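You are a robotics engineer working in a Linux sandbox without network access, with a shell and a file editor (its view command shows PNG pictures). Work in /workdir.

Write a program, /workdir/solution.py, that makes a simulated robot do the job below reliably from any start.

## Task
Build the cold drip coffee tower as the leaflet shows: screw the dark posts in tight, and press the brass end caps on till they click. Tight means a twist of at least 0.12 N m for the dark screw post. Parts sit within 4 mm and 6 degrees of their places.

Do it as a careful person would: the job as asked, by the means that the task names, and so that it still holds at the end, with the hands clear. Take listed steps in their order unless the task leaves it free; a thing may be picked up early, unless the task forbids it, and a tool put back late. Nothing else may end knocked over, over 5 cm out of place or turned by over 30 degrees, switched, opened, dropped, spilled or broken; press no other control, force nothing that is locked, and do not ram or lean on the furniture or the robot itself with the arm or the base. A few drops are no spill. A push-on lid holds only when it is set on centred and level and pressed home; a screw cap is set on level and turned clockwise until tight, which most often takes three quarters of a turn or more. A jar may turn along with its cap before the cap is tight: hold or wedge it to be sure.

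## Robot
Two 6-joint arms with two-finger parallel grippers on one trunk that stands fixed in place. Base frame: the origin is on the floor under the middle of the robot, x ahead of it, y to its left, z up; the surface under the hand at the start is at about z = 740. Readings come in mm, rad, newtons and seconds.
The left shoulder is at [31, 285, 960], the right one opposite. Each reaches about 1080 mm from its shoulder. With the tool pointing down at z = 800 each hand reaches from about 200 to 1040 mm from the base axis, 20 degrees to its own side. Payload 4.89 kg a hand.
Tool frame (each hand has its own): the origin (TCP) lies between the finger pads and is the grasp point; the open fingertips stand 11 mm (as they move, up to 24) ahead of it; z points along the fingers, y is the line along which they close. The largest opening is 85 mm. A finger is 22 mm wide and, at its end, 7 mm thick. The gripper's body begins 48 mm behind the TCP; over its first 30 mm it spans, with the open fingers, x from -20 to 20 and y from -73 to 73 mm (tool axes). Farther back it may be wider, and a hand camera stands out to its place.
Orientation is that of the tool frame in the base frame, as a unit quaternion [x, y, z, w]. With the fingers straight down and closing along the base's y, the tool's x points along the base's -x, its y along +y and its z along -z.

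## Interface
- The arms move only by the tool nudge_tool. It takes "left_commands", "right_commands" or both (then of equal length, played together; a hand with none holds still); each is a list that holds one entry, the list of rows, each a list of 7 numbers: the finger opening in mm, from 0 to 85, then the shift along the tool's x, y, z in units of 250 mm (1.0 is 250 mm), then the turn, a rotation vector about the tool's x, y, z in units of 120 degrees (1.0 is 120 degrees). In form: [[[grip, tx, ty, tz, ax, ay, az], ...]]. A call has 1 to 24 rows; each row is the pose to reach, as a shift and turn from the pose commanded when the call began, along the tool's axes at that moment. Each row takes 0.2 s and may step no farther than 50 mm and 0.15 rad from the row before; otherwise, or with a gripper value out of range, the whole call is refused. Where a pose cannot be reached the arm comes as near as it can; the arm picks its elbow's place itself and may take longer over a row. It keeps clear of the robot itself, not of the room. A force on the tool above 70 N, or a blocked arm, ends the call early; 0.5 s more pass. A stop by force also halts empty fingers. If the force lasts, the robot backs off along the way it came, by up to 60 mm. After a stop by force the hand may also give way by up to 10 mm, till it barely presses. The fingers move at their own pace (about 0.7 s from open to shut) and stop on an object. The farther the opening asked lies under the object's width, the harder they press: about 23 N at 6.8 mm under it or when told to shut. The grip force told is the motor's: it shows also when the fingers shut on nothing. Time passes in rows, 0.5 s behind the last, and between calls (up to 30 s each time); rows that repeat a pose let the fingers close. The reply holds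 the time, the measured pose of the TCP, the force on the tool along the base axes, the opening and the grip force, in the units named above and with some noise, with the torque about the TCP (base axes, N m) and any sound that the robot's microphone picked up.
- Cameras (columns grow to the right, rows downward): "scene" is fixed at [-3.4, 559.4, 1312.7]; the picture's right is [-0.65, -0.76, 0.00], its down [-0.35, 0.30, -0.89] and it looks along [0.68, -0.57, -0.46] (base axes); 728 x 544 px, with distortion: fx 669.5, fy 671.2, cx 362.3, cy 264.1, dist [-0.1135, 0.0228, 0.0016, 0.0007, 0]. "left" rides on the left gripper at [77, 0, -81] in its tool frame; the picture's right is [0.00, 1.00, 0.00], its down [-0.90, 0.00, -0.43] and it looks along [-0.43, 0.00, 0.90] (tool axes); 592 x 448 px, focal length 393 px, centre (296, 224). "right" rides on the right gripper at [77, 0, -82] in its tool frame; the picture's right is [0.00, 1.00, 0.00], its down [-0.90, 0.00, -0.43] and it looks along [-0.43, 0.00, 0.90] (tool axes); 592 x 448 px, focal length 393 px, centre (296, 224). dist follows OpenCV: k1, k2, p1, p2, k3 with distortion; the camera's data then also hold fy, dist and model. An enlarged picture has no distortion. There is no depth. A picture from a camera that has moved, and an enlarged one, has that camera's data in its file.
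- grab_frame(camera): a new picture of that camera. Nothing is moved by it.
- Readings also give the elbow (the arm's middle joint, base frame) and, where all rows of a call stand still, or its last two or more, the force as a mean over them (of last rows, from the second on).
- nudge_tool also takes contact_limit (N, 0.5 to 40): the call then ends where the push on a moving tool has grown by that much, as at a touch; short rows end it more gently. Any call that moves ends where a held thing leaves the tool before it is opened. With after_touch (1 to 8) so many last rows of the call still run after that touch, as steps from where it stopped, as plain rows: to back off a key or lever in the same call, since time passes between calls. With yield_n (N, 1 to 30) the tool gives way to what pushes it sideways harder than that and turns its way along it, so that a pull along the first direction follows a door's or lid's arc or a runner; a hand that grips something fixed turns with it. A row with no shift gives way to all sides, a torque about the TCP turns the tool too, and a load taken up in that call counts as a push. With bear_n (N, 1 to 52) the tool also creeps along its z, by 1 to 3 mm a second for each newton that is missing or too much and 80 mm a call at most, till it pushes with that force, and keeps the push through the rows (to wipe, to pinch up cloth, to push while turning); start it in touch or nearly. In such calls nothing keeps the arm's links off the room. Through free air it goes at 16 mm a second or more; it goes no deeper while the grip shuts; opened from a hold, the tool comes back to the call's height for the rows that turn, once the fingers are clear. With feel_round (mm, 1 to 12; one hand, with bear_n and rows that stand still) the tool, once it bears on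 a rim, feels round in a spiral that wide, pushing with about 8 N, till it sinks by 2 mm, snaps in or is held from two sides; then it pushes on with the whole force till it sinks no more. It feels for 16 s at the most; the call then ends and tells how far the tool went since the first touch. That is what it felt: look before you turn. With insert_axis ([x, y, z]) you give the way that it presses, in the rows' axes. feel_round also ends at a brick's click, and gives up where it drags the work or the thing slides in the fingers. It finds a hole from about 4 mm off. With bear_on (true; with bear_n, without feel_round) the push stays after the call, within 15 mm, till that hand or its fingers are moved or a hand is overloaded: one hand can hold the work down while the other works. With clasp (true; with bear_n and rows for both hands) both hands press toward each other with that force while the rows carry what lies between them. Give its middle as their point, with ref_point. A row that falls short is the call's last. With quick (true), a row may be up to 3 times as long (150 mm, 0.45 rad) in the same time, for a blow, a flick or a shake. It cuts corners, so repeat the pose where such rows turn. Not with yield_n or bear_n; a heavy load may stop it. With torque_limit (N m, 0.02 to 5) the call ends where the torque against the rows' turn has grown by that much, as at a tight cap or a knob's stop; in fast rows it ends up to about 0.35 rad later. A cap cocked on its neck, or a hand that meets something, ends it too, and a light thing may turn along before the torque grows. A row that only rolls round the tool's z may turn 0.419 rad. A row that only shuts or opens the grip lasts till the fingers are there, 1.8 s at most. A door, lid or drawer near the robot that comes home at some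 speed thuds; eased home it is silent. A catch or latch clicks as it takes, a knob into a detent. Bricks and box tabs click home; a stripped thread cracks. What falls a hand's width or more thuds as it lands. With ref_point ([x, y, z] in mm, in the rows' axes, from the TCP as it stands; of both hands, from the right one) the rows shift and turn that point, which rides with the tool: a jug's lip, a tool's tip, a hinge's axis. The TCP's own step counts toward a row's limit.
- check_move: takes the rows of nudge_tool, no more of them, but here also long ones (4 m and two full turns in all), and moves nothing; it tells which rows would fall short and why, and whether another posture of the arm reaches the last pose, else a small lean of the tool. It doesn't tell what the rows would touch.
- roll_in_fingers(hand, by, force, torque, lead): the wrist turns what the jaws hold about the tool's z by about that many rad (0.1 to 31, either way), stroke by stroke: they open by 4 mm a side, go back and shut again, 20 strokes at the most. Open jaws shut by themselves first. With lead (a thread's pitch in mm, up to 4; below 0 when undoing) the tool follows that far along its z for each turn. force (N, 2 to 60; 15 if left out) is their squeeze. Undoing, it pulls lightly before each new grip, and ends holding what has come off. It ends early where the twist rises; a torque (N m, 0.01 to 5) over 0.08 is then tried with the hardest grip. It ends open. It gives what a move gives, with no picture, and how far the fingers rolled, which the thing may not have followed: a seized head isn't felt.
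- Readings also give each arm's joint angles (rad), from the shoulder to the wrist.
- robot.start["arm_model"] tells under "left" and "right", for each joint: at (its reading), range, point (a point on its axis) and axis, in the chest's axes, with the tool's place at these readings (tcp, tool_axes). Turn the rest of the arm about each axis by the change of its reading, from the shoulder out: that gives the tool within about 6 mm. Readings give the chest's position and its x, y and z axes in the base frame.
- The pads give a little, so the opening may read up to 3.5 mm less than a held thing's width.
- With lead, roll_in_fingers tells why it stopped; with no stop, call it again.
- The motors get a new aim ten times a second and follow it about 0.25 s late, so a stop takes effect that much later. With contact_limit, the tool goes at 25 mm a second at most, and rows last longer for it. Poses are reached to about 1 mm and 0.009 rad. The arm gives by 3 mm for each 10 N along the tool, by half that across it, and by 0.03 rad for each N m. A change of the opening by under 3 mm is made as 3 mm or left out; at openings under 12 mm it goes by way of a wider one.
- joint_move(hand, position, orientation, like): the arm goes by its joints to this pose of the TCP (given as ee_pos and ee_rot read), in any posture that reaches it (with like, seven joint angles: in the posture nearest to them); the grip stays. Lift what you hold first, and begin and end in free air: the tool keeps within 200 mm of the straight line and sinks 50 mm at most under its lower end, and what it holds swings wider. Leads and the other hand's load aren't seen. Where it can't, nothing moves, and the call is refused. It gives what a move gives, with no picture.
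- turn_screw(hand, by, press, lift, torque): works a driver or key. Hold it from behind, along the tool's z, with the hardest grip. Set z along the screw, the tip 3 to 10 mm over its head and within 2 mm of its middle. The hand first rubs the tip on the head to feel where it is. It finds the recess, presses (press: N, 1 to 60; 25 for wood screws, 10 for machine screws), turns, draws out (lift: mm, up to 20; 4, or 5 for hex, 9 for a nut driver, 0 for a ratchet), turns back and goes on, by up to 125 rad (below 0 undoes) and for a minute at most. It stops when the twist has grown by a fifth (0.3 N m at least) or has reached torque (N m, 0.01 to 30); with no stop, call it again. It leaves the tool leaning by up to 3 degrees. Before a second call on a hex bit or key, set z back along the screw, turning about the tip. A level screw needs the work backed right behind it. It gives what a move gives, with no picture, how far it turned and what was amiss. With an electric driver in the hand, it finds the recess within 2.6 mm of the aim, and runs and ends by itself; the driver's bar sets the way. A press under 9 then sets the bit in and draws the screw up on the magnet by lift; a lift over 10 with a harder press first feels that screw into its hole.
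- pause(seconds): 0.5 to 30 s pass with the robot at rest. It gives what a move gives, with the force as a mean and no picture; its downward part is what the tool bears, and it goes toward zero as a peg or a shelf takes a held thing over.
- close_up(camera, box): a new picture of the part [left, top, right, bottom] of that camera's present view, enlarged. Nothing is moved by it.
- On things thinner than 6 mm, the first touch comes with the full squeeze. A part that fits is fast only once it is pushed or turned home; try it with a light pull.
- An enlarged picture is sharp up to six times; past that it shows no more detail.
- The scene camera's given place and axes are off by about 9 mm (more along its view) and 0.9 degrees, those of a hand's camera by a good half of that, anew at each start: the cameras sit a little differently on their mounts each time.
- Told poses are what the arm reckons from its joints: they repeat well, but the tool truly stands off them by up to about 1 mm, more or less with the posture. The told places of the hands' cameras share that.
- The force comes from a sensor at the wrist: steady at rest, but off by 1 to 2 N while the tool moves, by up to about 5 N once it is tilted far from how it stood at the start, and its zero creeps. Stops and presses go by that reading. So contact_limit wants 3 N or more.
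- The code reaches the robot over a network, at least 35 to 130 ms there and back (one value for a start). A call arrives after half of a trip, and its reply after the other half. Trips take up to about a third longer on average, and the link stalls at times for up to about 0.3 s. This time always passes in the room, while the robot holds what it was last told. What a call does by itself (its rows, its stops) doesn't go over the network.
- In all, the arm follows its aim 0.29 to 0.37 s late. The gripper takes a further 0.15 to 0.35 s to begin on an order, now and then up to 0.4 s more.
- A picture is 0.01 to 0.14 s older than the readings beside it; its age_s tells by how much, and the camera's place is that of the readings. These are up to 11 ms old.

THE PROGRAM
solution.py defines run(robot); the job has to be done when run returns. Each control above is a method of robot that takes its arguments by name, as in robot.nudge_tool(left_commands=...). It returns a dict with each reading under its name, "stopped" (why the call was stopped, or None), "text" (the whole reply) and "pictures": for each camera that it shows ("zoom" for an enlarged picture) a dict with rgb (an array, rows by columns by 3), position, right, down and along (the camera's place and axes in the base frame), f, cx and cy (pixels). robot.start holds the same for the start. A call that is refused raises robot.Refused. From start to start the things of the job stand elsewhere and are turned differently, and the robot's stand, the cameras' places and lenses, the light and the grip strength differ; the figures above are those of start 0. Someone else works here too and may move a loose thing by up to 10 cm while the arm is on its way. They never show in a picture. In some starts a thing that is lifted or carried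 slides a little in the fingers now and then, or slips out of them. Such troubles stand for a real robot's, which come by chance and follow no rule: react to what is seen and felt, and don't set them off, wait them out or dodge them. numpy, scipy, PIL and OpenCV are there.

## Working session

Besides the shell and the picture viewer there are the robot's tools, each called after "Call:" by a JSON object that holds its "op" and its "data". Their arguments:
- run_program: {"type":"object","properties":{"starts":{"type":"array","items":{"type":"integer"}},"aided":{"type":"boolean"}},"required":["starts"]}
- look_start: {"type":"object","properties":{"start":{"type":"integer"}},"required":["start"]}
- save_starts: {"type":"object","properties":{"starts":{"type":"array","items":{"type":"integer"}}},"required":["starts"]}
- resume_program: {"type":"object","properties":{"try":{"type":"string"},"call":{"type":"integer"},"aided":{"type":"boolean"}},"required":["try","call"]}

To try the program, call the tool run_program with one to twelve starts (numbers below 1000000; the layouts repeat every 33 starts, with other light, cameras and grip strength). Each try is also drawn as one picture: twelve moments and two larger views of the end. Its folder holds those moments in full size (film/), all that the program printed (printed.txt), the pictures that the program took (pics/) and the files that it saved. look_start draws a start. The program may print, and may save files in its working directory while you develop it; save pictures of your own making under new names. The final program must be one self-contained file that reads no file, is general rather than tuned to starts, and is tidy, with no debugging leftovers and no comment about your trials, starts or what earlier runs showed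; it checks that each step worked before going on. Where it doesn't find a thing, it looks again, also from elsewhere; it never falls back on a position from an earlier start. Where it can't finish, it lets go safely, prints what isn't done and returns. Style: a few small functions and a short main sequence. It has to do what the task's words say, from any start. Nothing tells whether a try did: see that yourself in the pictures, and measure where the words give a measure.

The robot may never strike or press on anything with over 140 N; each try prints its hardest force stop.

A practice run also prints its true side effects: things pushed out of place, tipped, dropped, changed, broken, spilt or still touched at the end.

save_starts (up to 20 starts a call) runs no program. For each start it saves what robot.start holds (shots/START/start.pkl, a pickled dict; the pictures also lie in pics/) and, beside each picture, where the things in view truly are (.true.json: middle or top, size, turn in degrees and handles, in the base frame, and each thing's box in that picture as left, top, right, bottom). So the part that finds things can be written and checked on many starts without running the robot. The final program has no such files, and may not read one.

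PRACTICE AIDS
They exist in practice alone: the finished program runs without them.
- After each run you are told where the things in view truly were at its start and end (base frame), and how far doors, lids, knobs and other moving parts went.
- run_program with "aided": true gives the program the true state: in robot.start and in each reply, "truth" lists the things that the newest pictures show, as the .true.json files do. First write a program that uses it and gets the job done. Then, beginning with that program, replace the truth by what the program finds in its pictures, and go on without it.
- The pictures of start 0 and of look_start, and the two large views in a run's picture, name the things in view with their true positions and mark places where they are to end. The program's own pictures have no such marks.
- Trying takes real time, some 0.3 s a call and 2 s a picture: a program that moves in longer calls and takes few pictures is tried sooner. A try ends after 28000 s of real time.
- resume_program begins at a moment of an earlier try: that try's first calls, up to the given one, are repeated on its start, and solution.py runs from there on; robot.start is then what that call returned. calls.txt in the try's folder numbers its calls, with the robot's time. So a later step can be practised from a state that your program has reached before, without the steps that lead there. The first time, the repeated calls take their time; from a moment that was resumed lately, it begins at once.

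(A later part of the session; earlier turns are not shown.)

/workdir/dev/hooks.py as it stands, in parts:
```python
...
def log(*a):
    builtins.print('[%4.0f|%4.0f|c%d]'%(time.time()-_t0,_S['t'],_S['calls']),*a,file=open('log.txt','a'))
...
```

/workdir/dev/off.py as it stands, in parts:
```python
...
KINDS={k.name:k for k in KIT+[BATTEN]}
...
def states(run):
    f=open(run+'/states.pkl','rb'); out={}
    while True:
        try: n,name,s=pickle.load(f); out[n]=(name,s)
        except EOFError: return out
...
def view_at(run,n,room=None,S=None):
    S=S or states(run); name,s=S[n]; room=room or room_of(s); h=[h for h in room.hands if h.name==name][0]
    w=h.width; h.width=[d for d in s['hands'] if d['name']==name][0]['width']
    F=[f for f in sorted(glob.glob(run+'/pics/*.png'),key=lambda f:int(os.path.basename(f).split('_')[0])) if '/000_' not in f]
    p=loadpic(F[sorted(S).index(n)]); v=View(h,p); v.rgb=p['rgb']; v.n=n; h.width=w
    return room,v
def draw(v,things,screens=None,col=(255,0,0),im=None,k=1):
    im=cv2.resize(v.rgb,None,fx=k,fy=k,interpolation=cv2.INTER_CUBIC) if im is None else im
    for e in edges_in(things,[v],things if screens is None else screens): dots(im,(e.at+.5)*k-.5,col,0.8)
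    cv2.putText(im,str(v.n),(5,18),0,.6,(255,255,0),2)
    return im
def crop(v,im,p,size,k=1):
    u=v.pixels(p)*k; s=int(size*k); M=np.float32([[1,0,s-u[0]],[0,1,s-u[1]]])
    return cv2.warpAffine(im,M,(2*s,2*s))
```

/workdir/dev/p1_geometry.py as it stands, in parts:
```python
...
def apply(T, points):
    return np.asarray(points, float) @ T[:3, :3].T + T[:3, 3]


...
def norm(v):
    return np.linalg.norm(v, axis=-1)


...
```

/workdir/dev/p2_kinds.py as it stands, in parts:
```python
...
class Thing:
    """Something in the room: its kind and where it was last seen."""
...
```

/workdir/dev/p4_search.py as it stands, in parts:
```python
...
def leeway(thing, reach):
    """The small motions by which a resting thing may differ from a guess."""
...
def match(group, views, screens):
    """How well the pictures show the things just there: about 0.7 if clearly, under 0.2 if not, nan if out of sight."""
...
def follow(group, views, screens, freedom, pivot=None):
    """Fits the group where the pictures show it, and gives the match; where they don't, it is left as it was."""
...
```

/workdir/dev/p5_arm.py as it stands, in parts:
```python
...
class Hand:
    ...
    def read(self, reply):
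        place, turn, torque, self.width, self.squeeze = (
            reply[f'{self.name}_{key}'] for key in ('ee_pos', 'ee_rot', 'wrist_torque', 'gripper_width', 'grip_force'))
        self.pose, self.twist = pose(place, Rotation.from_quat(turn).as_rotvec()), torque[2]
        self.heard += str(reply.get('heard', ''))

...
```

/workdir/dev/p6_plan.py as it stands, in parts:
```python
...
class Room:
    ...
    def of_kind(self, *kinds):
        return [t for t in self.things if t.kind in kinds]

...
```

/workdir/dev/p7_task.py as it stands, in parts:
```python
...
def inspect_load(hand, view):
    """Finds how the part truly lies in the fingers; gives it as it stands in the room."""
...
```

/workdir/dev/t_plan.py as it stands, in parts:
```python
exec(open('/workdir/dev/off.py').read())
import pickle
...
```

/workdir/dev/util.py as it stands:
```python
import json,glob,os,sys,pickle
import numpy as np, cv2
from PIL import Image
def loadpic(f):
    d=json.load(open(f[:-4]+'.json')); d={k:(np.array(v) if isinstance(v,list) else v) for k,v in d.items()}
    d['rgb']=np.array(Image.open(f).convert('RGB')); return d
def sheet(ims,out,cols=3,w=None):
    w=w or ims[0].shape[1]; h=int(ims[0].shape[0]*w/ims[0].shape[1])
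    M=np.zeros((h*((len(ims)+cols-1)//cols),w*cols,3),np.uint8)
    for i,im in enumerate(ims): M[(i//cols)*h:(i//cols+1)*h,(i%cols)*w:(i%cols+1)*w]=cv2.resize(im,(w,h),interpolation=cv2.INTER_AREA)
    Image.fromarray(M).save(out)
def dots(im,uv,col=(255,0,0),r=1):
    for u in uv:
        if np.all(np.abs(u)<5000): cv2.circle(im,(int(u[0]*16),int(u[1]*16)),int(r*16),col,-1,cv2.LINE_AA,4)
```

View /workdir/runs/017_start0/film.png

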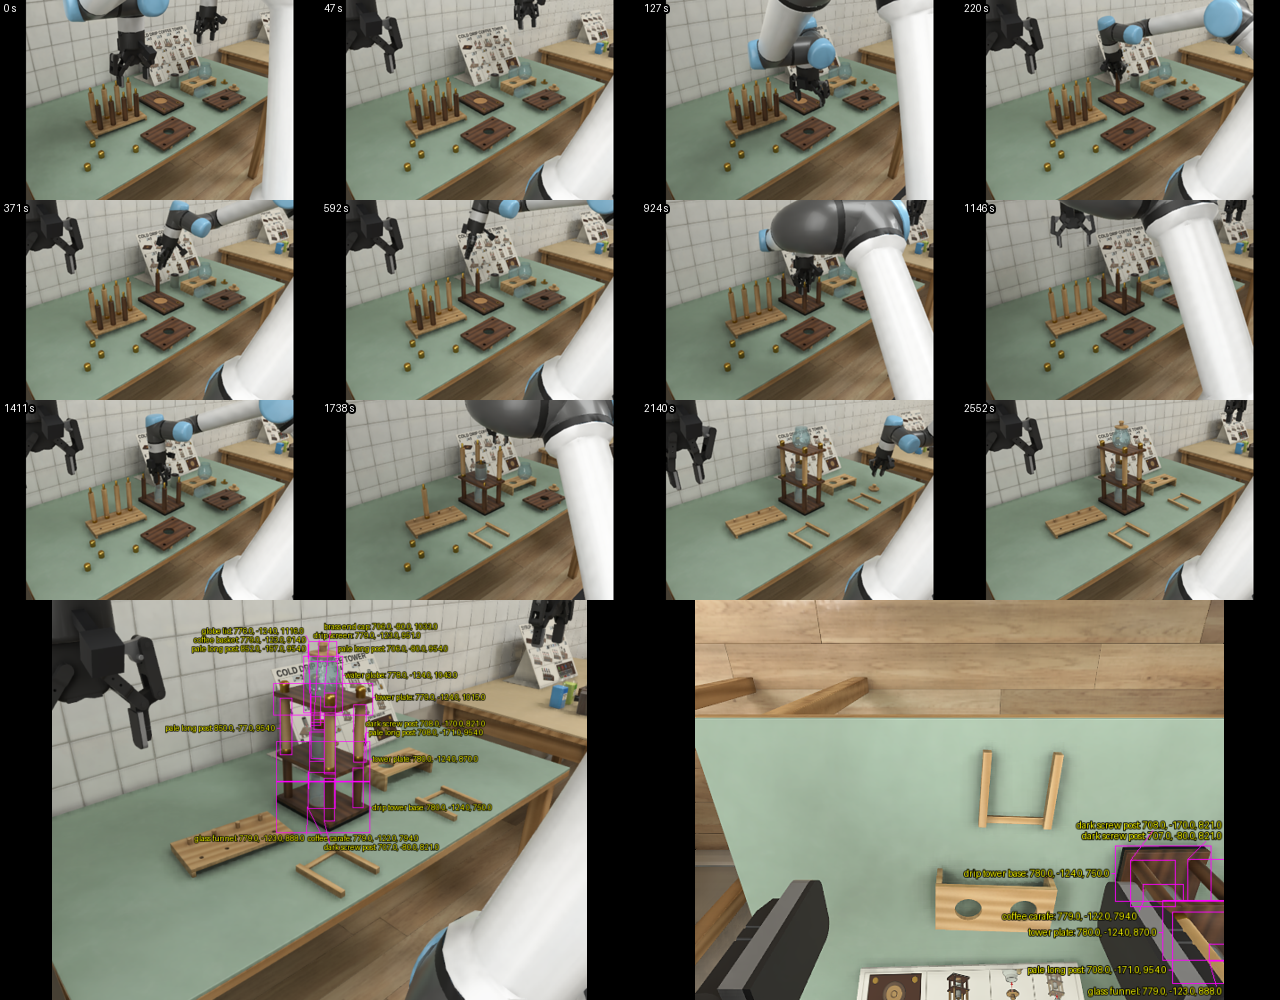

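```bash
cd /workdir; ls runs/017_start0 runs/017_start0/film; grep -v "  play\|  picture" runs/017_start0/log.txt | awk 'NR>50' | grep -v "views 6" | cut -c1-190 | head -90
```

```text
runs/017_start0:
calls.txt
film
film.png
log.txt
pics
printed.txt
solution.py
states.pkl

runs/017_start0/film:
00_0s.png
01_47s.png
02_127s.png
03_220s.png
04_371s.png
05_592s.png
06_924s.png
07_1146s.png
08_1411s.png
09_1738s.png
10_2140s.png
11_2552s.png
[  87| 127|c56] best_plan dark post cost 1.5 right w22 hc0.0 from (742.2 45.6 753.2 y84.1 t0.0) pick (741.3 44.9 848.7 y39 t15) lift 35 place (853.8 -168.5 849.8 y76 t15) drop 35 stroke 2.6 
[  91| 146|c59]  follow base 1 views 1 score 0.90 moved [0.4 0.5 0. ] [ 0.  0. -0.] (782.0 -122.8 742.2 y0.7 t0.0)
[  93| 152|c63]  follow dark post 1 views 1 score 0.57 moved [-0.2  0.8 -0.1] [0. 0. 0.] (742.0 46.3 753.1 y84.1 t0.0)
[  98| 166|c69]  follow dark post 1 views 1 score 0.51 moved [ 0.9  3.  -1.7] [-2.   0.5  0. ] (852.0 -166.7 788.0 y75.5 t2.1)
[  98| 166|c69]  follow base 1 views 1 score 0.90 moved [-0.3 -0.6  0. ] [0. 0. 0.] (781.7 -123.4 742.2 y0.7 t0.0)
[ 102| 176|c74] lower high -2.2 
[ 178| 357|c104] screw_tight done twist 0.25 
[ 180| 362|c107]  follow base 1 views 1 score 0.88 moved [-1.1 -0.2  0. ] [ 0.   0.  -0.3] (780.6 -123.6 742.2 y0.4 t0.0)
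[ 180| 362|c107]  follow dark post 1 views 1 score 0.72 moved [-1.2 -0.4  0. ] [ 0.  0. -0.] (853.0 -167.9 754.2 y0.7 t0.0)
[ 180| 362|c107] install DONE dark post (852.9 -168.1 754.2 y0.4 t0.0) 
[ 188| 362|c107] best_plan dark post cost 1.8 right w22 hc0.0 from (747.8 101.3 752.7 y84.1 t0.0) pick (747.0 100.6 858.5 y39 t15) lift 35 place (852.6 -79.1 859.9 y105 t15) drop 35 stroke 2
[ 192| 376|c112]  follow dark post 1 views 1 score 0.58 moved [-0.1  1.2 -1.1] [0. 0. 0.] (747.8 102.4 751.6 y84.1 t0.0)
[ 200| 394|c119]  follow dark post 1 views 1 score 0.66 moved [-0.4  2.1  0.4] [-1.7 -0.6 -0. ] (852.4 -77.1 789.2 y105.6 t1.8)
[ 200| 394|c119]  follow base 2 views 1 score 0.91 moved [ 1.1 -0.4  0. ] [0.  0.  0.1] (781.7 -124.0 742.2 y0.4 t0.0)
[ 203| 401|c122] lower high -2.3 
[ 283| 579|c152] screw_tight done twist 0.23 
[ 285| 584|c155]  follow base 2 views 1 score 0.72 moved [-0.9  0.2  0. ] [0. 0. 0.] (780.8 -123.8 742.2 y0.5 t0.0)
[ 285| 584|c155]  follow dark post 1 views 1 score 0.70 moved [-0.7 -0.   0. ] [ 0.  0. -0.] (852.6 -78.5 754.2 y0.4 t0.0)
[ 285| 584|c155] install DONE dark post (852.4 -78.3 754.2 y0.5 t0.0) 1.1s
[ 291| 584|c155] best_plan dark post cost 1.4 right w22 hc0.0 from (753.2 157.2 752.8 y84.1 t0.0) pick (752.3 156.5 858.5 y39 t15) lift 35 place (708.4 -170.2 859.9 y45 t15) drop 35 stroke 2
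[ 294| 596|c160]  follow dark post 1 views 1 score 0.54 moved [-0.2  0.6  0.3] [0. 0. 0.] (753.0 157.8 753.1 y84.1 t0.0)
[ 301| 612|c167]  follow dark post 1 views 1 score 0.55 moved [0.7 0.3 0.2] [-0.7  0.2  0. ] (708.7 -169.7 788.8 y45.4 t0.8)
[ 301| 612|c167]  follow base 3 views 1 score 0.86 moved [0.  0.4 0. ] [ 0.   0.  -0.2] (780.8 -123.4 742.2 y0.3 t0.0)
[ 305| 622|c172] lower high -0.8 
[ 374| 794|c202] screw_tight done twist 0.20 
[ 376| 799|c205]  follow base 3 views 1 score 0.86 moved [-1.3 -0.6  0. ] [0.  0.  0.2] (779.5 -124.0 742.2 y0.5 t0.0)
[ 376| 799|c205]  follow dark post 1 views 1 score 0.62 moved [-1.4 -0.6  0. ] [ 0.  0. -0.] (707.7 -169.4 754.2 y0.3 t0.0)
[ 376| 799|c205] install DONE dark post (707.9 -169.7 754.2 y0.5 t0.0) 
[ 379| 799|c205] best_plan dark post cost 1.2 left w22 hc0.0 from (758.8 212.7 752.8 y84.1 t0.0) pick (758.8 212.7 858.7 y24 t-0) lift 35 place (707.1 -79.7 860.1 y1 t0) drop 35 stroke 2.6 2
[ 382| 810|c208]  follow base 4 views 1 score 0.78 moved [ 1.  -0.5  0. ] [ 0.  0. -0.] (780.5 -124.5 742.2 y0.5 t0.0)
[ 384| 816|c212]  follow dark post 1 views 1 score 0.74 moved [ 0.6  0.2 -0.4] [0. 0. 0.] (759.5 212.9 752.4 y84.1 t0.0)
[ 391| 832|c219]  follow dark post 1 views 1 score 0.42 moved [-0.5 -0.3  2. ] [-0.3 -0.4  0. ] (707.4 -80.0 790.9 y0.3 t0.4)
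[ 391| 832|c219]  follow base 4 views 1 score 0.75 moved [ 0.2 -0.1  0. ] [ 0.  0. -0.] (780.7 -124.6 742.2 y0.5 t0.0)
[ 394| 841|c224] lower high -0.9 
[ 461|1010|c254] screw_tight done twist 0.23 
[ 463|1015|c257]  follow base 4 views 1 score 0.78 moved [-1.   0.6  0. ] [0.  0.  0.4] (779.7 -124.0 742.2 y0.9 t0.0)
[ 463|1015|c257]  follow dark post 1 views 1 score 0.29 moved [2.2 4.5 0. ] [ 0.  0. -0.] (710.5 -75.7 754.2 y0.5 t0.0)
[ 463|1015|c257] PRINT Trouble: the dark post is not seen in its place.
[ 496|1079|c298] best_plan dark post cost 1.2 right w22 hc0.0 from (705.9 -80.1 754.1 y0.5 t0.0) pick (705.9 -80.1 846.7 y30 t0) lift 35 place (705.9 -80.4 846.8 y46 t-0) drop 35 stroke 2.6 
[ 499|1088|c300]  follow base 4 views 1 score 0.74 moved [0.1 0.1 0. ] [ 0.   0.  -0.1] (778.9 -123.8 742.2 y1.1 t0.0)
[ 501|1094|c304]  follow dark post 1 views 1 score 0.61 moved [ 0.1 -0.3 -0.6] [ 0.  0. -0.] (706.0 -80.5 753.6 y0.5 t0.0)
[ 503|1102|c308] screw_tight done twist 0.32 
[ 505|1107|c311]  follow base 4 views 1 score 0.71 moved [-0.  -0.1  0. ] [ 0.  0. -0.] (778.9 -123.9 742.2 y1.1 t0.0)
[ 505|1107|c311]  follow dark post 1 views 1 score 0.61 moved [-0.1 -0.3  0. ] [ 0.  0. -0.] (706.0 -80.5 754.2 y1.1 t0.0)
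[ 505|1107|c311] install DONE dark post (706.0 -80.3 754.2 y1.1 t0.0) 
[ 506|1107|c311] best_plan carafe cost 0.1 right w64 hc0.0 from (883.5 -473.5 740.6 y0.0 t0.0) pick (883.5 -473.5 771.2 y30 t0) lift 35 place (778.9 -123.9 788.8 y91 t0) drop 35 stroke 0.0 1
[ 509|1116|c316]  follow carafe 1 views 1 score 0.69 moved [ 0.  -0.6  0.5] [0. 0. 0.] (883.5 -474.1 741.2 y0.0 t0.0)
[ 512|1123|c319] PRINT Trouble: the fingers did not close on the carafe.
[ 541|1190|c361] best_plan carafe cost 0.1 right w64 hc0.0 from (883.5 -473.7 740.9 y0.0 t0.0) pick (883.5 -473.7 771.5 y30 t0) lift 35 place (778.7 -124.0 788.8 y91 t0) drop 35 stroke 0.0 
[ 543|1197|c363]  follow base 5 views 1 score 0.73 moved [0.3 0.1 0. ] [0. 0. 0.] (779.0 -124.0 742.2 y1.1 t0.0)
[ 545|1202|c366]  follow carafe 1 views 1 score 0.68 moved [-0.2 -1.   0.5] [0. 0. 0.] (883.4 -474.7 741.4 y0.0 t0.0)
[ 547|1208|c369] PRINT Trouble: the fingers did not close on the carafe.
[ 575|1276|c411] best_plan carafe cost 0.1 right w64 hc0.0 from (883.8 -473.5 741.1 y0.0 t0.0) pick (883.8 -473.5 771.7 y30 t0) lift 35 place (778.6 -124.0 788.8 y91 t0) drop 35 stroke 0.0 
[ 577|1282|c413]  follow base 5 views 1 score 0.75 moved [0.1 0.1 0. ] [0. 0. 0.] (778.8 -123.9 742.2 y1.2 t0.0)
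[ 579|1287|c416]  follow carafe 1 views 1 score 0.67 moved [-0.  -0.5  0.3] [0. 0. 0.] (883.7 -474.1 741.4 y0.0 t0.0)
[ 580|1293|c419] PRINT Trouble: the fingers did not close on the carafe.
[ 609|1361|c461] best_plan carafe cost 0.1 right w64 hc0.0 from (883.5 -473.4 741.0 y0.0 t0.0) pick (883.5 -473.4 771.6 y30 t0) lift 35 place (778.7 -124.0 788.8 y91 t0) drop 35 stroke 0.0 
[ 612|1367|c463]  follow base 5 views 1 score 0.73 moved [0.5 0.2 0. ] [0. 0. 0.] (779.2 -123.8 742.2 y1.1 t0.0)
[ 613|1372|c466]  follow carafe 1 views 1 score 0.69 moved [-0.  -0.9  0.1] [0. 0. 0.] (883.5 -474.3 741.1 y0.0 t0.0)
[ 627|1396|c475]  follow carafe 1 views 1 score 0.41 moved [ 0.   2.4 -5.8] [ 6.2  0.1 -0. ] (778.3 -117.2 787.3 y91.0 t6.1)
[ 627|1396|c475]  follow base 5 views 1 score 0.68 moved [-0.1 -0.4  0. ] [ 0.  0. -0.] (779.1 -124.2 742.2 y1.1 t0.0)
[ 632|1403|c478] lower high -2.3 
[ 634|1409|c481]  follow base 5 views 1 score 0.74 moved [-0.1  0.2  0. ] [ 0.  0. -0.] (779.0 -124.0 742.2 y1.1 t0.0)
[ 635|1409|c481]  follow carafe 1 views 1 score 0.42 moved [0.8 2.7 0. ] [0. 0. 0.] (779.9 -121.5 758.2 y1.1 t0.0)
[ 635|1409|c481] install DONE carafe (779.9 -121.5 758.2 y1.1 t0.0) 
[ 635|1409|c481] best_plan plate cost 0.3 right w42 hc0.0 from (566.2 24.2 755.4 y-85.7 t0.0) pick (525.3 21.1 768.7 y94 t0) lift 35 place (778.2 -83.0 880.5 y1 t0) drop 55 stroke 0.0 
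[ 637|1417|c486]  follow plate 1 views 1 score 0.85 moved [-0.4  0.1  0.1] [0. 0. 0.] (565.7 24.3 755.5 y-85.7 t0.0)
[ 644|1437|c494]  follow plate 1 views 1 score 0.66 moved [-0.4 -0.3 -0.2] [-0.   0.3 -0. ] (777.8 -124.4 921.9 y1.2 t0.4)
[ 645|1437|c494]  follow base 5 views 1 score nan moved [0. 0. 0.] [0. 0. 0.] (779.0 -124.0 742.2 y1.1 t0.0)
[ 648|1448|c499] lower high -0.4 
[ 650|1453|c502]  follow base 5 views 1 score 0.65 moved [-0.1  0.   0. ] [0. 0. 0.] (778.9 -124.0 742.2 y1.1 t0.0)
[ 650|1453|c502]  follow plate 1 views 1 score 0.89 moved [-0.2 -0.3  0. ] [0. 0. 0.] (778.8 -124.3 867.2 y1.1 t0.0)
[ 650|1453|c502] install DONE plate (778.8 -124.3 867.2 y1.1 t0.0) 
[ 652|1453|c502] best_plan funnel cost 0.8 right w56 hc0.0 from (732.7 -306.2 745.8 y-165.3 t52.4) pick (680.1 -320.0 790.0 y15 t37) lift 75 place (778.9 -122.2 917.2 y91 t-15) drop 45 strok
[ 654|1461|c506]  follow funnel 1 views 1 score 0.81 moved [ 0.3  0.1 -0.6] [ 0.4 -1.4  0.3] (733.5 -305.7 746.1 y-165.0 t53.8)
[ 661|1481|c514]  follow funnel 1 views 1 score 0.55 moved [ 0.3 -1.   0.4] [-1.5  0.1  0. ] (777.7 -125.8 892.2 y91.0 t1.6)
[ 661|1481|c514]  follow base 6 views 1 score 0.65 moved [0.2 0.3 0. ] [0. 0. 0.] (779.1 -123.7 742.2 y1.1 t0.0)
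[ 666|1492|c519] lower high 0.8 
[ 668|1497|c522]  follow base 6 views 1 score 0.72 moved [-0.1  0.1  0. ] [0. 0. 0.] (779.0 -123.6 742.2 y1.2 t0.0)
[ 668|1497|c522]  follow funnel 1 views 1 score 0.64 moved [-0.9  0.4  0. ] [ 0.  0. -0.] (778.2 -123.3 847.2 y1.1 t0.0)
[ 668|1497|c522] install DONE funnel (778.2 -123.3 847.2 y1.1 t0.0) 
[ 671|1497|c522] best_plan basket cost 1.4 right w48 hc1.3 from (878.8 -312.1 741.2 y0.0 t0.0) pick (878.8 -312.1 818.5 y-0 t0) lift 35 place (779.0 -123.6 958.5 y16 t0) drop 85 stroke 0.0 2
[ 674|1507|c526]  follow basket 1 views 1 score 0.62 moved [-0.9  0.1  0.5] [0. 0. 0.] (877.9 -312.0 741.7 y0.0 t0.0)
[ 680|1525|c533]  follow basket 1 views 1 score 0.89 moved [0.6 0.  1.8] [ 0.3 -1.1  0. ] (780.3 -123.5 968.2 y15.9 t1.1)
[ 680|1525|c533]  follow base 6 views 1 score 0.74 moved [-0.1 -0.6  0. ] [ 0.   0.  -0.1] (778.9 -124.2 742.2 y1.1 t0.0)
[ 680|1525|c533]  follow funnel 1 views 1 score 0.66 moved [-0.1  0.2  0. ] [0. 0. 0.] (778.1 -123.7 847.2 y1.1 t0.0)
[ 685|1538|c538] lower high 1.7 
[ 688|1543|c541]  follow base 6 views 1 score 0.74 moved [-0.1  0.1  0. ] [0. 0. 0.] (778.9 -124.0 742.2 y1.1 t0.0)
[ 688|1543|c541]  follow basket 1 views 1 score 0.51 moved [-0.   0.1  0. ] [ 0.  0. -0.] (778.0 -123.6 881.2 y1.1 t0.0)
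[ 688|1543|c541] install DONE basket (778.0 -123.6 881.2 y1.1 t0.0) 
```

```bash
cd /workdir; cat > lg.sh <<'E'
#!/bin/bash
# lg.sh run from to [all]
awk -v a=$2 -v b=$3 '{match($0,/\|c[0-9]+\]/); n=substr($0,RSTART+2,RLENGTH-3)+0; if(n>=a&&n<=b)print}' runs/$1/log.txt | { if [ -z "$4" ]; then grep -v "  play\|  picture\|views 6"; else grep -v "  picture"; fi; } | sed 's/^\[ *[0-9]*| *[0-9]*|//; s/  */ /g; s/ views 1 score//; s/\[0. 0. 0.\] //; s/\[ 0. 0. -0.\] //' | cut -c1-${W:-175}
E
chmod +x lg.sh; ./lg.sh 017_start0 542 800 | grep -v "follow base" ; ./lg.sh 017_start0 316 319 all; ./lg.sh 017_start0 466 475 all;  ./lg.sh 017_start0 74 80 all; ./lg.sh 017_start0 99 105 all
```

```text
c545] follow screen 1 0.84 moved [0.1 0.2 0.1] (724.0 -561.9 742.0 y0.0 t0.0)
c553] follow screen 1 0.55 moved [-0.7 -0.2 0.6] [-0. -0.4 -0. ] (777.4 -124.1 976.5 y1.3 t0.6)
c553] follow basket 1 0.57 moved [-0.1 0.2 0. ] (778.0 -123.2 881.2 y1.1 t0.0)
c556] lower high 1.0 
c559] follow screen 1 0.77 moved [ 0.1 -0. 0. ] (778.2 -123.2 941.2 y1.1 t0.0)
c559] install DONE screen (778.2 -123.2 941.2 y1.1 t0.0) 
c559] best_plan pale post cost 0.2 right w22 hc0.0 from (801.4 40.0 761.5 y84.1 t0.0) pick (798.8 38.8 885.8 y24 t15) lift 35 place (849.0 -168.2 1001.5 y16 t15) drop 45 strok
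c562] follow pale post 1 0.67 moved [-0.1 0.2 -1. ] (801.3 40.2 760.4 y84.1 t0.0)
c569] follow pale post 1 0.76 moved [-0.3 -0.2 -0.1] [ 0.3 -0.4 0. ] (852.3 -166.8 921.6 y16.5 t0.7)
c574] lower high -1.7 
c577] follow pale post 1 0.76 moved [-0.6 -0.3 0. ] (850.6 -167.7 877.2 y1.1 t0.0)
c577] install DONE pale post (851.4 -167.4 877.2 y1.1 t0.0) 
c577] best_plan pale post cost 0.2 right w22 hc0.0 from (807.1 95.6 761.0 y84.1 t0.0) pick (804.5 94.4 885.3 y24 t15) lift 35 place (846.9 -78.2 1001.5 y16 t15) drop 45 stroke
c582] follow pale post 1 0.66 moved [-0.5 0.5 0.1] (806.6 96.0 761.0 y84.1 t0.0)
c588] follow pale post 1 0.82 moved [ 2.2 0.2 -1.6] [-0.8 1. 0. ] (850.0 -77.0 920.5 y16.1 t0.9)
c593] lower high -2.8 
c596] follow pale post 1 0.79 moved [-0.8 0.5 0. ] (848.8 -77.0 877.2 y0.9 t0.0)
c596] install DONE pale post (849.3 -77.4 877.2 y1.0 t0.0) 
c596] best_plan pale post cost 0.3 left w22 hc0.0 from (818.6 206.8 760.6 y84.1 t0.0) pick (816.3 208.5 885.0 y-36 t15) lift 35 place (704.9 -167.9 1001.5 y-44 t15) drop 45 st
c602] follow pale post 1 0.71 moved [0.3 0.1 0. ] (818.9 206.9 760.7 y84.1 t0.0)
c612] follow pale post 1 0.59 moved [-1.4 0.3 3.9] [-0.2 0. 0. ] (706.3 -170.8 926.5 y-44.2 t0.3)
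c616] lower high 2.8 
c618] follow pale post 1 0.70 moved [-0.2 -0.4 -4. ] [ 0.2 -0.1 0. ] (708.0 -171.3 917.9 y-44.2 t0.3)
c623] lower high -1.3 
c626] follow pale post 1 0.73 moved [-0.3 0.3 0. ] (707.8 -170.4 877.2 y1.2 t0.0)
c626] install DONE pale post (707.7 -170.7 877.2 y1.2 t0.0) 1.0s
c626] best_plan pale post cost 0.2 left w22 hc0.0 from (813.0 151.2 760.6 y84.1 t0.0) pick (811.9 151.3 878.2 y-6 t15) lift 35 place (704.9 -80.2 994.8 y-29 t15) drop 45 strok
c631] follow pale post 1 0.72 moved [ 0.4 -0.2 -0. ] (813.4 151.1 760.6 y84.1 t0.0)
c637] follow pale post 1 0.68 moved [-1.9 0.3 5.9] [-0.3 -0.3 0. ] (704.0 -81.2 928.3 y-29.0 t0.5)
c643] lower high 4.9 
c645] follow pale post 1 0.65 moved [-0.6 0.1 -2.2] [ 0.5 0.5 -0. ] (704.2 -81.6 920.0 y-29.0 t1.0)
c649] lower high 2.4 
c652] follow pale post 1 0.72 moved [-0.9 0.8 0. ] (705.7 -80.3 877.2 y1.3 t0.0)
c652] install DONE pale post (706.4 -80.5 877.2 y1.1 t0.0) 
c652] best_plan plate cost 0.3 right w42 hc0.0 from (585.7 -366.3 755.4 y-92.2 t0.0) pick (544.8 -364.8 768.7 y-92 t0) lift 35 place (780.0 -165.1 1026.5 y1 t-0) drop 45 strok
c659] follow plate 1 0.84 moved [0. 0.6 0.2] (585.8 -365.8 755.7 y-92.1 t0.0)
c669] follow plate 1 0.67 moved [-0.4 -0. -0.9] [-0. 0.4 0.2] (779.0 -124.6 1057.8 y-178.7 t0.5)
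c673] lower high -1.5 
c676] follow plate 1 0.65 moved [-0.7 0.2 0. ] (778.3 -123.5 1013.2 y1.2 t0.0)
c676] install DONE plate (778.3 -123.5 1013.2 y1.2 t0.0) 
c676] best_plan cap cost 1.7 right w23 hc1.3 from (630.7 283.2 739.3 y0.0 t0.0) pick (628.7 281.2 770.0 y45 t15) lift 35 place (848.9 -168.3 1053.8 y16 t15) drop 45 stroke 0.0
c680] follow cap 1 0.40 moved [ 1.8 2.9 -0. ] (632.5 286.1 739.3 y0.0 t0.0)
c689] follow cap 1 0.44 moved [-1.2 -0.4 1.4] [-2.3 8. 0. ] (848.6 -167.9 1069.4 y16.0 t8.0)
c693] lower high 0.5 
c695] press_home True 
c698] follow cap 1 0.36 moved [-0.8 0.8 0. ] (850.1 -167.0 1023.2 y1.4 t0.0)
c698] install DONE cap (851.4 -167.7 1023.2 y1.7 t0.0) 
c698] best_plan cap cost 1.9 right w23 hc1.3 from (577.2 173.8 739.3 y0.0 t0.0) pick (575.1 171.8 770.0 y45 t15) lift 35 place (846.0 -78.6 1053.8 y17 t15) drop 45 stroke 0.0 
c702] follow cap 1 0.42 moved [ 1.7 3.3 -0.9] (578.8 177.1 738.5 y0.0 t0.0)
c711] follow cap 1 0.51 moved [-0.8 -0.3 2.8] [-2.4 8. 0. ] (846.0 -78.3 1069.9 y16.6 t8.6)
c715] lower high 0.7 
c717] press_home True 
c720] follow cap 1 0.43 moved [-3.1 1. 0. ] (845.7 -77.6 1023.2 y0.9 t0.0)
c720] install DONE cap (848.3 -78.5 1023.2 y0.9 t0.0) 
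c720] best_plan cap cost 2.1 left w23 hc1.3 from (604.0 350.1 740.7 y0.0 t0.0) pick (601.2 350.1 771.3 y0 t15) lift 35 place (703.6 -168.8 1053.8 y-44 t15) drop 45 stroke 0.0 
c726] follow cap 1 0.46 moved [ 2.4 -0.2 -1.1] (606.5 349.8 739.6 y0.0 t0.0)
c734] follow cap 1 0.45 moved [-0.6 0.7 0.8] [ 5.3 5.5 -0. ] (703.4 -169.4 1069.9 y-44.1 t7.8)
c739] lower high 0.7 
c741] press_home True 
c744] follow cap 1 0.52 moved [-2. 0.5 0. ] (706.4 -170.2 1023.2 y1.5 t0.0)
c744] install DONE cap (707.8 -170.7 1023.2 y1.4 t0.0) 1.0s
c744] best_plan cap cost 1.6 left w23 hc1.3 from (705.5 277.6 739.9 y0.0 t0.0) pick (702.7 277.6 770.5 y0 t15) lift 35 place (703.1 -79.4 1053.8 y-29 t15) drop 45 stroke 0.0 1
c748] follow cap 1 0.45 moved [ 2.7 0.2 -0.8] (708.3 277.8 739.0 y0.0 t0.0)
c756] follow cap 1 0.52 moved [-2.4 1.1 3.1] [3.3 6.1 0. ] (702.2 -79.6 1071.7 y-28.7 t7.0)
c760] lower high 1.1 
c762] press_home True 
c765] follow cap 1 0.47 moved [0.1 1.4 0. ] (706.1 -79.5 1023.2 y1.3 t0.0)
c765] install DONE cap (706.5 -80.9 1023.2 y1.3 t0.0) 
c765] best_plan globe cost 1.5 right w54 hc1.2 from (775.6 -438.4 749.9 y-91.8 t0.0) pick (773.8 -437.8 881.8 y-17 t15) lift 65 place (777.6 -124.3 1117.2 y1 t15) drop 65 stro
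c771] follow globe 1 0.62 moved [-0.3 -0.1 0.2] (775.3 -438.5 750.1 y-91.8 t0.0)
c779] follow globe 1 0.54 moved [ 6. 0. -0.9] [ 0. -3.2 0. ] (789.9 -124.3 1049.6 y1.3 t3.4)
c784] lower high 23.0 
c786] follow globe 1 0.48 moved [-2.2 0.1 0.4] [ 0. 3.4 -0. ] (770.9 -123.9 1050.4 y1.3 t3.8)
c790] lower high -3.4 
c793] follow globe 1 0.36 moved [-3. -0.9 0. ] (775.0 -124.8 985.2 y1.0 t0.0)
c793] install DONE globe (775.0 -124.8 985.2 y1.0 t0.0) 1.3s
c793] best_plan lid cost 2.2 right w22 hc2.0 from (632.9 -520.7 741.5 y0.0 t0.0) pick (630.5 -519.3 786.2 y-30 t15) lift 35 place (774.6 -123.8 1147.9 y1 t15) drop 35 stroke 0
c796] follow lid 1 0.80 moved [-0.6 0.7 0.4] (632.4 -520.0 742.0 y0.0 t0.0)
c316] follow carafe 1 0.69 moved [ 0. -0.6 0.5] (883.5 -474.1 741.2 y0.0 t0.0)
c317] play r 4 (883.2 -474.1 816.5 y30 t0) err [-0.3 -0. -0.2] g77 w76.8 sq0 [-1.1, -0.5, -0.7] tw -0.03 
c318] play r 14 {'contact_limit': 8} (883.3 -474.1 771.9 y30 t-0) err [-0.2 -0. 0.2] g77 w76.8 sq0 [-0.3, -0.4, -0.1] tw -0.03 
c319] play r 1 (883.7 -474.4 773.1 y30 t-0) err [ 0.4 -0.3 1.2] g60 w68.8 sq21 [-2.2, 0.4, 2.3] tw -0.07 
c319] PRINT Trouble: the fingers did not close on the carafe.
c466] follow carafe 1 0.69 moved [-0. -0.9 0.1] (883.5 -474.3 741.1 y0.0 t0.0)
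c467] play r 4 (882.8 -474.2 816.3 y30 t-0) err [-0.7 0.1 -0.4] g77 w77.3 sq0 [-1.0, 0.6, -0.9] tw -0.03 
c468] play r 14 {'contact_limit': 8} (883.9 -473.9 772.4 y30 t0) err [0.4 0.4 0.7] g77 w77.3 sq0 [-0.6, 0.3, -1.8] tw -0.04 
c469] play r 1 (884.1 -474.0 773.6 y30 t0) err [ 0.2 -0.1 1.2] g60 w68.3 sq16 [-1.1, 0.0, 1.5] tw -0.04 
c470] play r 8 (883.8 -474.2 807.0 y30 t-0) err [-0.3 -0.2 -1.6] g60 w68.3 sq21 [-0.9, 0.1, -2.5] tw -0.06 
c471] play r 11 (883.3 -473.8 924.0 y30 t-0) err [-0.5 0.4 0.2] g60 w68.3 sq20 [-1.2, 0.5, -3.1] tw -0.05 
c472] play r 16 (830.0 -299.4 923.7 y61 t0) err [-1. -0.5 -0.2] g60 w68.3 sq21 [-0.9, -0.2, -2.9] tw -0.04 
c473] play r 16 (778.9 -123.8 924.4 y91 t-0) err [0.2 0.2 0.6] g60 w68.3 sq21 [-1.3, 0.3, -2.7] tw -0.05 
c474] play r 10 (779.1 -123.8 823.7 y91 t-0) err [ 0.4 0.2 -0.1] g60 w68.3 sq20 [-0.8, 0.4, -1.7] tw -0.02 
c475] follow carafe 1 0.41 moved [ 0. 2.4 -5.8] [ 6.2 0.1 -0. ] (778.3 -117.2 787.3 y91.0 t6.1)
c475] follow base 5 0.68 moved [-0.1 -0.4 0. ] (779.1 -124.2 742.2 y1.1 t0.0)
c74] play r 12 {'contact_limit': 5} (853.3 -172.6 857.1 y75 t17) err [ 0.5 -0.1 4.8] g18 w21.2 sq17 [0.6, -0.3, -0.5] tw 0.05 ose now lies on the row's line, as far along as t
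c74] lower high -2.2 
c75] play r 22 {'torque_limit': 0.2} (853.1 -165.6 856.9 y-75 t17) err [ 0.2 -2.9 0.3] g0 w21.2 sq22 [0.6, -9.3, 0.8] tw 0.09 
c76] play r 23 (852.6 -169.5 856.4 y75 t17) err [-0.7 3.1 -0.2] g33 w33.1 sq0 [0.1, 0.1, -0.6] tw 0.0 
c77] play r 22 {'torque_limit': 0.2} (853.6 -166.1 855.9 y-74 t18) err [ 0.7 -3.4 -0.2] g0 w21.2 sq23 [-1.4, -9.1, 1.9] tw 0.04 
c78] play r 23 (852.6 -169.3 856.0 y75 t17) err [-0.7 3.3 -0.1] g33 w33.1 sq0 [0.4, -0.4, -0.8] tw 0.0 
c79] play r 22 {'torque_limit': 0.2} (852.9 -165.3 855.4 y-74 t17) err [ 0. -2.6 -0.1] g0 w21.2 sq23 [-3.0, -8.2, 0.8] tw 0.13 
c80] play r 23 (853.6 -170.1 855.8 y75 t17) err [0.3 2.5 0.3] g33 w33.1 sq0 [0.3, -0.4, -0.6] tw 0.02 
c99] play r 22 {'torque_limit': 0.2} (852.3 -160.5 851.5 y-75 t17) err [-0.6 2.2 1.2] g0 w21.2 sq23 [-1.1, 2.3, 1.1] tw 0.1 
c100] play r 23 (853.4 -174.1 849.1 y76 t17) err [ 0.1 -1.5 -1.2] g33 w33.1 sq0 [0.1, 0.0, -0.6] tw 0.01 
c101] play r 22 {'torque_limit': 0.2} (852.6 -161.2 848.7 y-74 t17) err [-0.3 1.5 -1.1] g0 w21.2 sq22 [-2.3, 3.7, 0.1] tw 0.1 
c102] play r 23 (853.8 -174.4 851.1 y75 t17) err [ 0.5 -1.8 1.3] g33 w33.1 sq0 [0.7, -0.7, -0.3] tw 0.02 
c103] play r 22 {'torque_limit': 0.2} (848.8 -170.0 850.6 y23 t17) err [-4.1 -7.3 1.3] g0 w21.2 sq23 [0.1, -1.8, -0.5] tw -0.16 the amount asked; the commanded pose is now the
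c104] play r 1 (848.8 -169.9 850.6 y22 t17) err [ 0.1 -0.1 0. ] g0 w21.2 sq23 [-0.3, -1.6, -0.7] tw 0.25 
c104] screw_tight done twist 0.25 
c105] play r 1 (848.7 -169.8 850.6 y21 t17) err [-0.1 0.1 0. ] g34 w34.5 sq0 [-0.7, -1.1, -1.2] tw 0.03 
```

```bash
cd /workdir; ./lg.sh 017_start1 50 1200 | grep -n "PRINT\|lower\|screw_tight\|press_home" | cut -d']' -f2 | sed 's/lower high//' | tr '\n' ' '; echo; n=$(grep -n "best_plan cap" runs/017_start1/log.txt | head -1 | sed 's/.*|c//; s/\].*//'); ./lg.sh 017_start1 $n $((n+150)) | grep -v "follow base" | head -60
```

```text
  -4.6    -2.0   screw_tight done twist 0.39    0.4   screw_tight done twist 0.39    -0.8   screw_tight done twist 0.26    -2.3   screw_tight done twist 0.24    1.0    8.2    1.3    9.8    5.4    6.6    -2.8    2.2    2.3    -0.6    2.4    -0.4    -1.7    -3.1    -4.4    -inf    -4.3    -inf    6.7   press_home False    0.7   press_home False    12.4    9.5    12.4    14.5   PRINT Trouble: the cap does not go into its place.   11.2    14.3    12.3    9.8    13.1    10.7   PRINT Trouble: the part slipped out of the fingers.   21.4    20.2    18.2    12.7    10.1    1.5   press_home False    6.8   press_home False    7.7    7.6    7.4   PRINT Trouble: the cap does not go into its place.   1.7   press_home True    -0.1   press_home True    8.1    8.1    6.2   press_home False    13.1    12.8    12.6    1.3   press_home True   PRINT Trouble: the fingers did not close on the cap.  PRINT Trouble: the cap is not where it was.  PRINT Trouble: the cap is not where it was.  PRINT Trouble: the cap is not where it was.  PRINT Not built in: cap, globe, lid. 
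c495] follow plate 1 0.75 moved [-0.9 -0. 0. ] (624.6 -178.9 1010.7 y-2.1 t0.0)
c495] install DONE plate (624.6 -178.9 1010.7 y-2.1 t0.0) 
c495] best_plan cap cost 1.5 right w23 hc1.4 from (514.8 200.0 740.0 y0.0 t0.0) pick (514.8 200.0 771.0 y45 t-0) lift 35 place (699.0 -136.8 1051.7 y13 t-0) drop 35 stroke 0.0
c499] follow cap 1 0.46 moved [-1.8 -1.4 -0.8] (513.0 198.5 739.3 y0.0 t0.0)
c507] follow cap 1 0.47 moved [ 4.5 0.8 -4. ] [-0.4 1.4 -0. ] (703.5 -135.9 1051.2 y12.9 t1.4)
c511] lower high -4.4 
c513] follow cap 1 0.43 moved [ 0.4 -0.1 -0.5] [-0.2 0.8 -0. ] (698.2 -136.3 1055.0 y12.9 t0.9)
c516] lower high -inf 
c518] follow cap 1 0.45 moved [ 1.4 0.2 -0.9] [-1.5 6.5 -0. ] (697.8 -136.5 1052.2 y12.8 t6.9)
c523] lower high -4.3 
c525] follow cap 1 0.47 moved [ 0.6 0.1 -0.6] [-0.4 1.6 -0. ] (699.8 -134.8 1055.0 y12.8 t1.3)
c530] lower high -inf 
c532] follow cap 1 0.24 moved [-0. -0. -0.] (697.4 -137.4 1052.9 y12.8 t0.4)
c536] lower high 6.7 
c539] press_home False 
c541] follow cap 1 0.35 moved [ 0.8 0.1 12. ] [ 1. -4.4 -0. ] (702.1 -136.6 1065.6 y12.8 t4.5)
c547] lower high 0.7 
c549] press_home False 
c551] follow cap 1 0.39 moved [-2.8 -0.8 4. ] [ 0.3 -1.5 -0. ] (695.6 -136.4 1058.8 y12.7 t1.5)
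c556] lower high 12.4 
c558] follow cap 1 0.49 moved [-0.3 -0.1 -0.1] [ 1. -4.4 0. ] (702.6 -136.5 1055.0 y12.7 t4.5)
c562] lower high 9.5 
c564] follow cap 1 0.45 moved [-1. -0.3 1.2] [ 0.2 -0.8 -0. ] (695.1 -137.7 1056.3 y12.7 t0.8)
c567] lower high 12.4 
c569] follow cap 1 0.50 moved [-1.3 -0.4 1.7] [ 0. -0.1 -0. ] (696.8 -133.5 1057.2 y12.7 t0.5)
c574] lower high 14.5 
c575] PRINT Trouble: the cap does not go into its place.
c621] best_plan cap cost 1.5 right w23 hc1.4 from (520.8 204.2 745.0 y44.5 t1.0) pick (520.4 203.8 776.0 y44 t1) lift 35 place (698.8 -136.6 1051.7 y13 t0) drop 35 stroke 0.0 
c627] follow cap 1 0.50 moved [-0.7 -1.3 -0.9] [-0. 0. 0.] (520.1 202.8 744.1 y44.5 t1.0)
c635] follow cap 1 0.40 moved [ 2.8 0.5 -4.2] [-0.5 2. -0. ] (700.7 -136.3 1051.3 y13.2 t2.1)
c640] lower high 11.2 
c642] follow cap 1 0.33 moved [ 0.5 -0. -0.2] [-0.5 2.3 0. ] (698.7 -136.6 1055.3 y13.2 t2.6)
```

```bash
cd /workdir; cat > dev/v.py <<'E'
# v.py run size n[:kind] ... : crops round the held part / a kind, drawn with the state saved at the NEXT picture if +
exec(open('/workdir/dev/off.py').read())
run='runs/'+sys.argv[1]; size=int(sys.argv[2]); S=states(run); ims=[]
for a in sys.argv[3:]:
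    n,_,kind=a.partition(':'); room,v=view_at(run,int(n),None,S); h=v.hand; k=max(1,200//size) if size else 1
    things=list(room.things)
    if h.load:
        part=Thing(h.load.kind,v.tool@h.load.pose); t0=Thing(part.kind,part.pose); part=inspect_load(h,v); things.append(part)
    if kind:
        part=min(room.of_kind(KINDS[kind.replace('_',' ')]),key=lambda t:norm(t.middle-apply(v.tool,(0,0,70)))); t0=Thing(part.kind,part.pose); follow([part],[v],things,leeway(part,7))
    if not size: ims.append(draw(v,things)); continue
    raw=cv2.resize(v.rgb,None,fx=k,fy=k,interpolation=cv2.INTER_CUBIC)
    ims.append(crop(v,raw,part.middle,size,k)); cv2.putText(ims[-1],n,(5,18),0,.6,(255,255,0),2)
    ims.append(crop(v,draw(v,[part],things,im=draw(v,[t0],[],(0,120,255),k=k),k=k),part.middle,size,k))
sheet(ims,'pics/v.png',4 if size else 3,400 if size else 592)
E
python dev/v.py 017_start0 70 680:cap 689 748:cap 756 698:cap 765:cap
```

```text
(no output)
```

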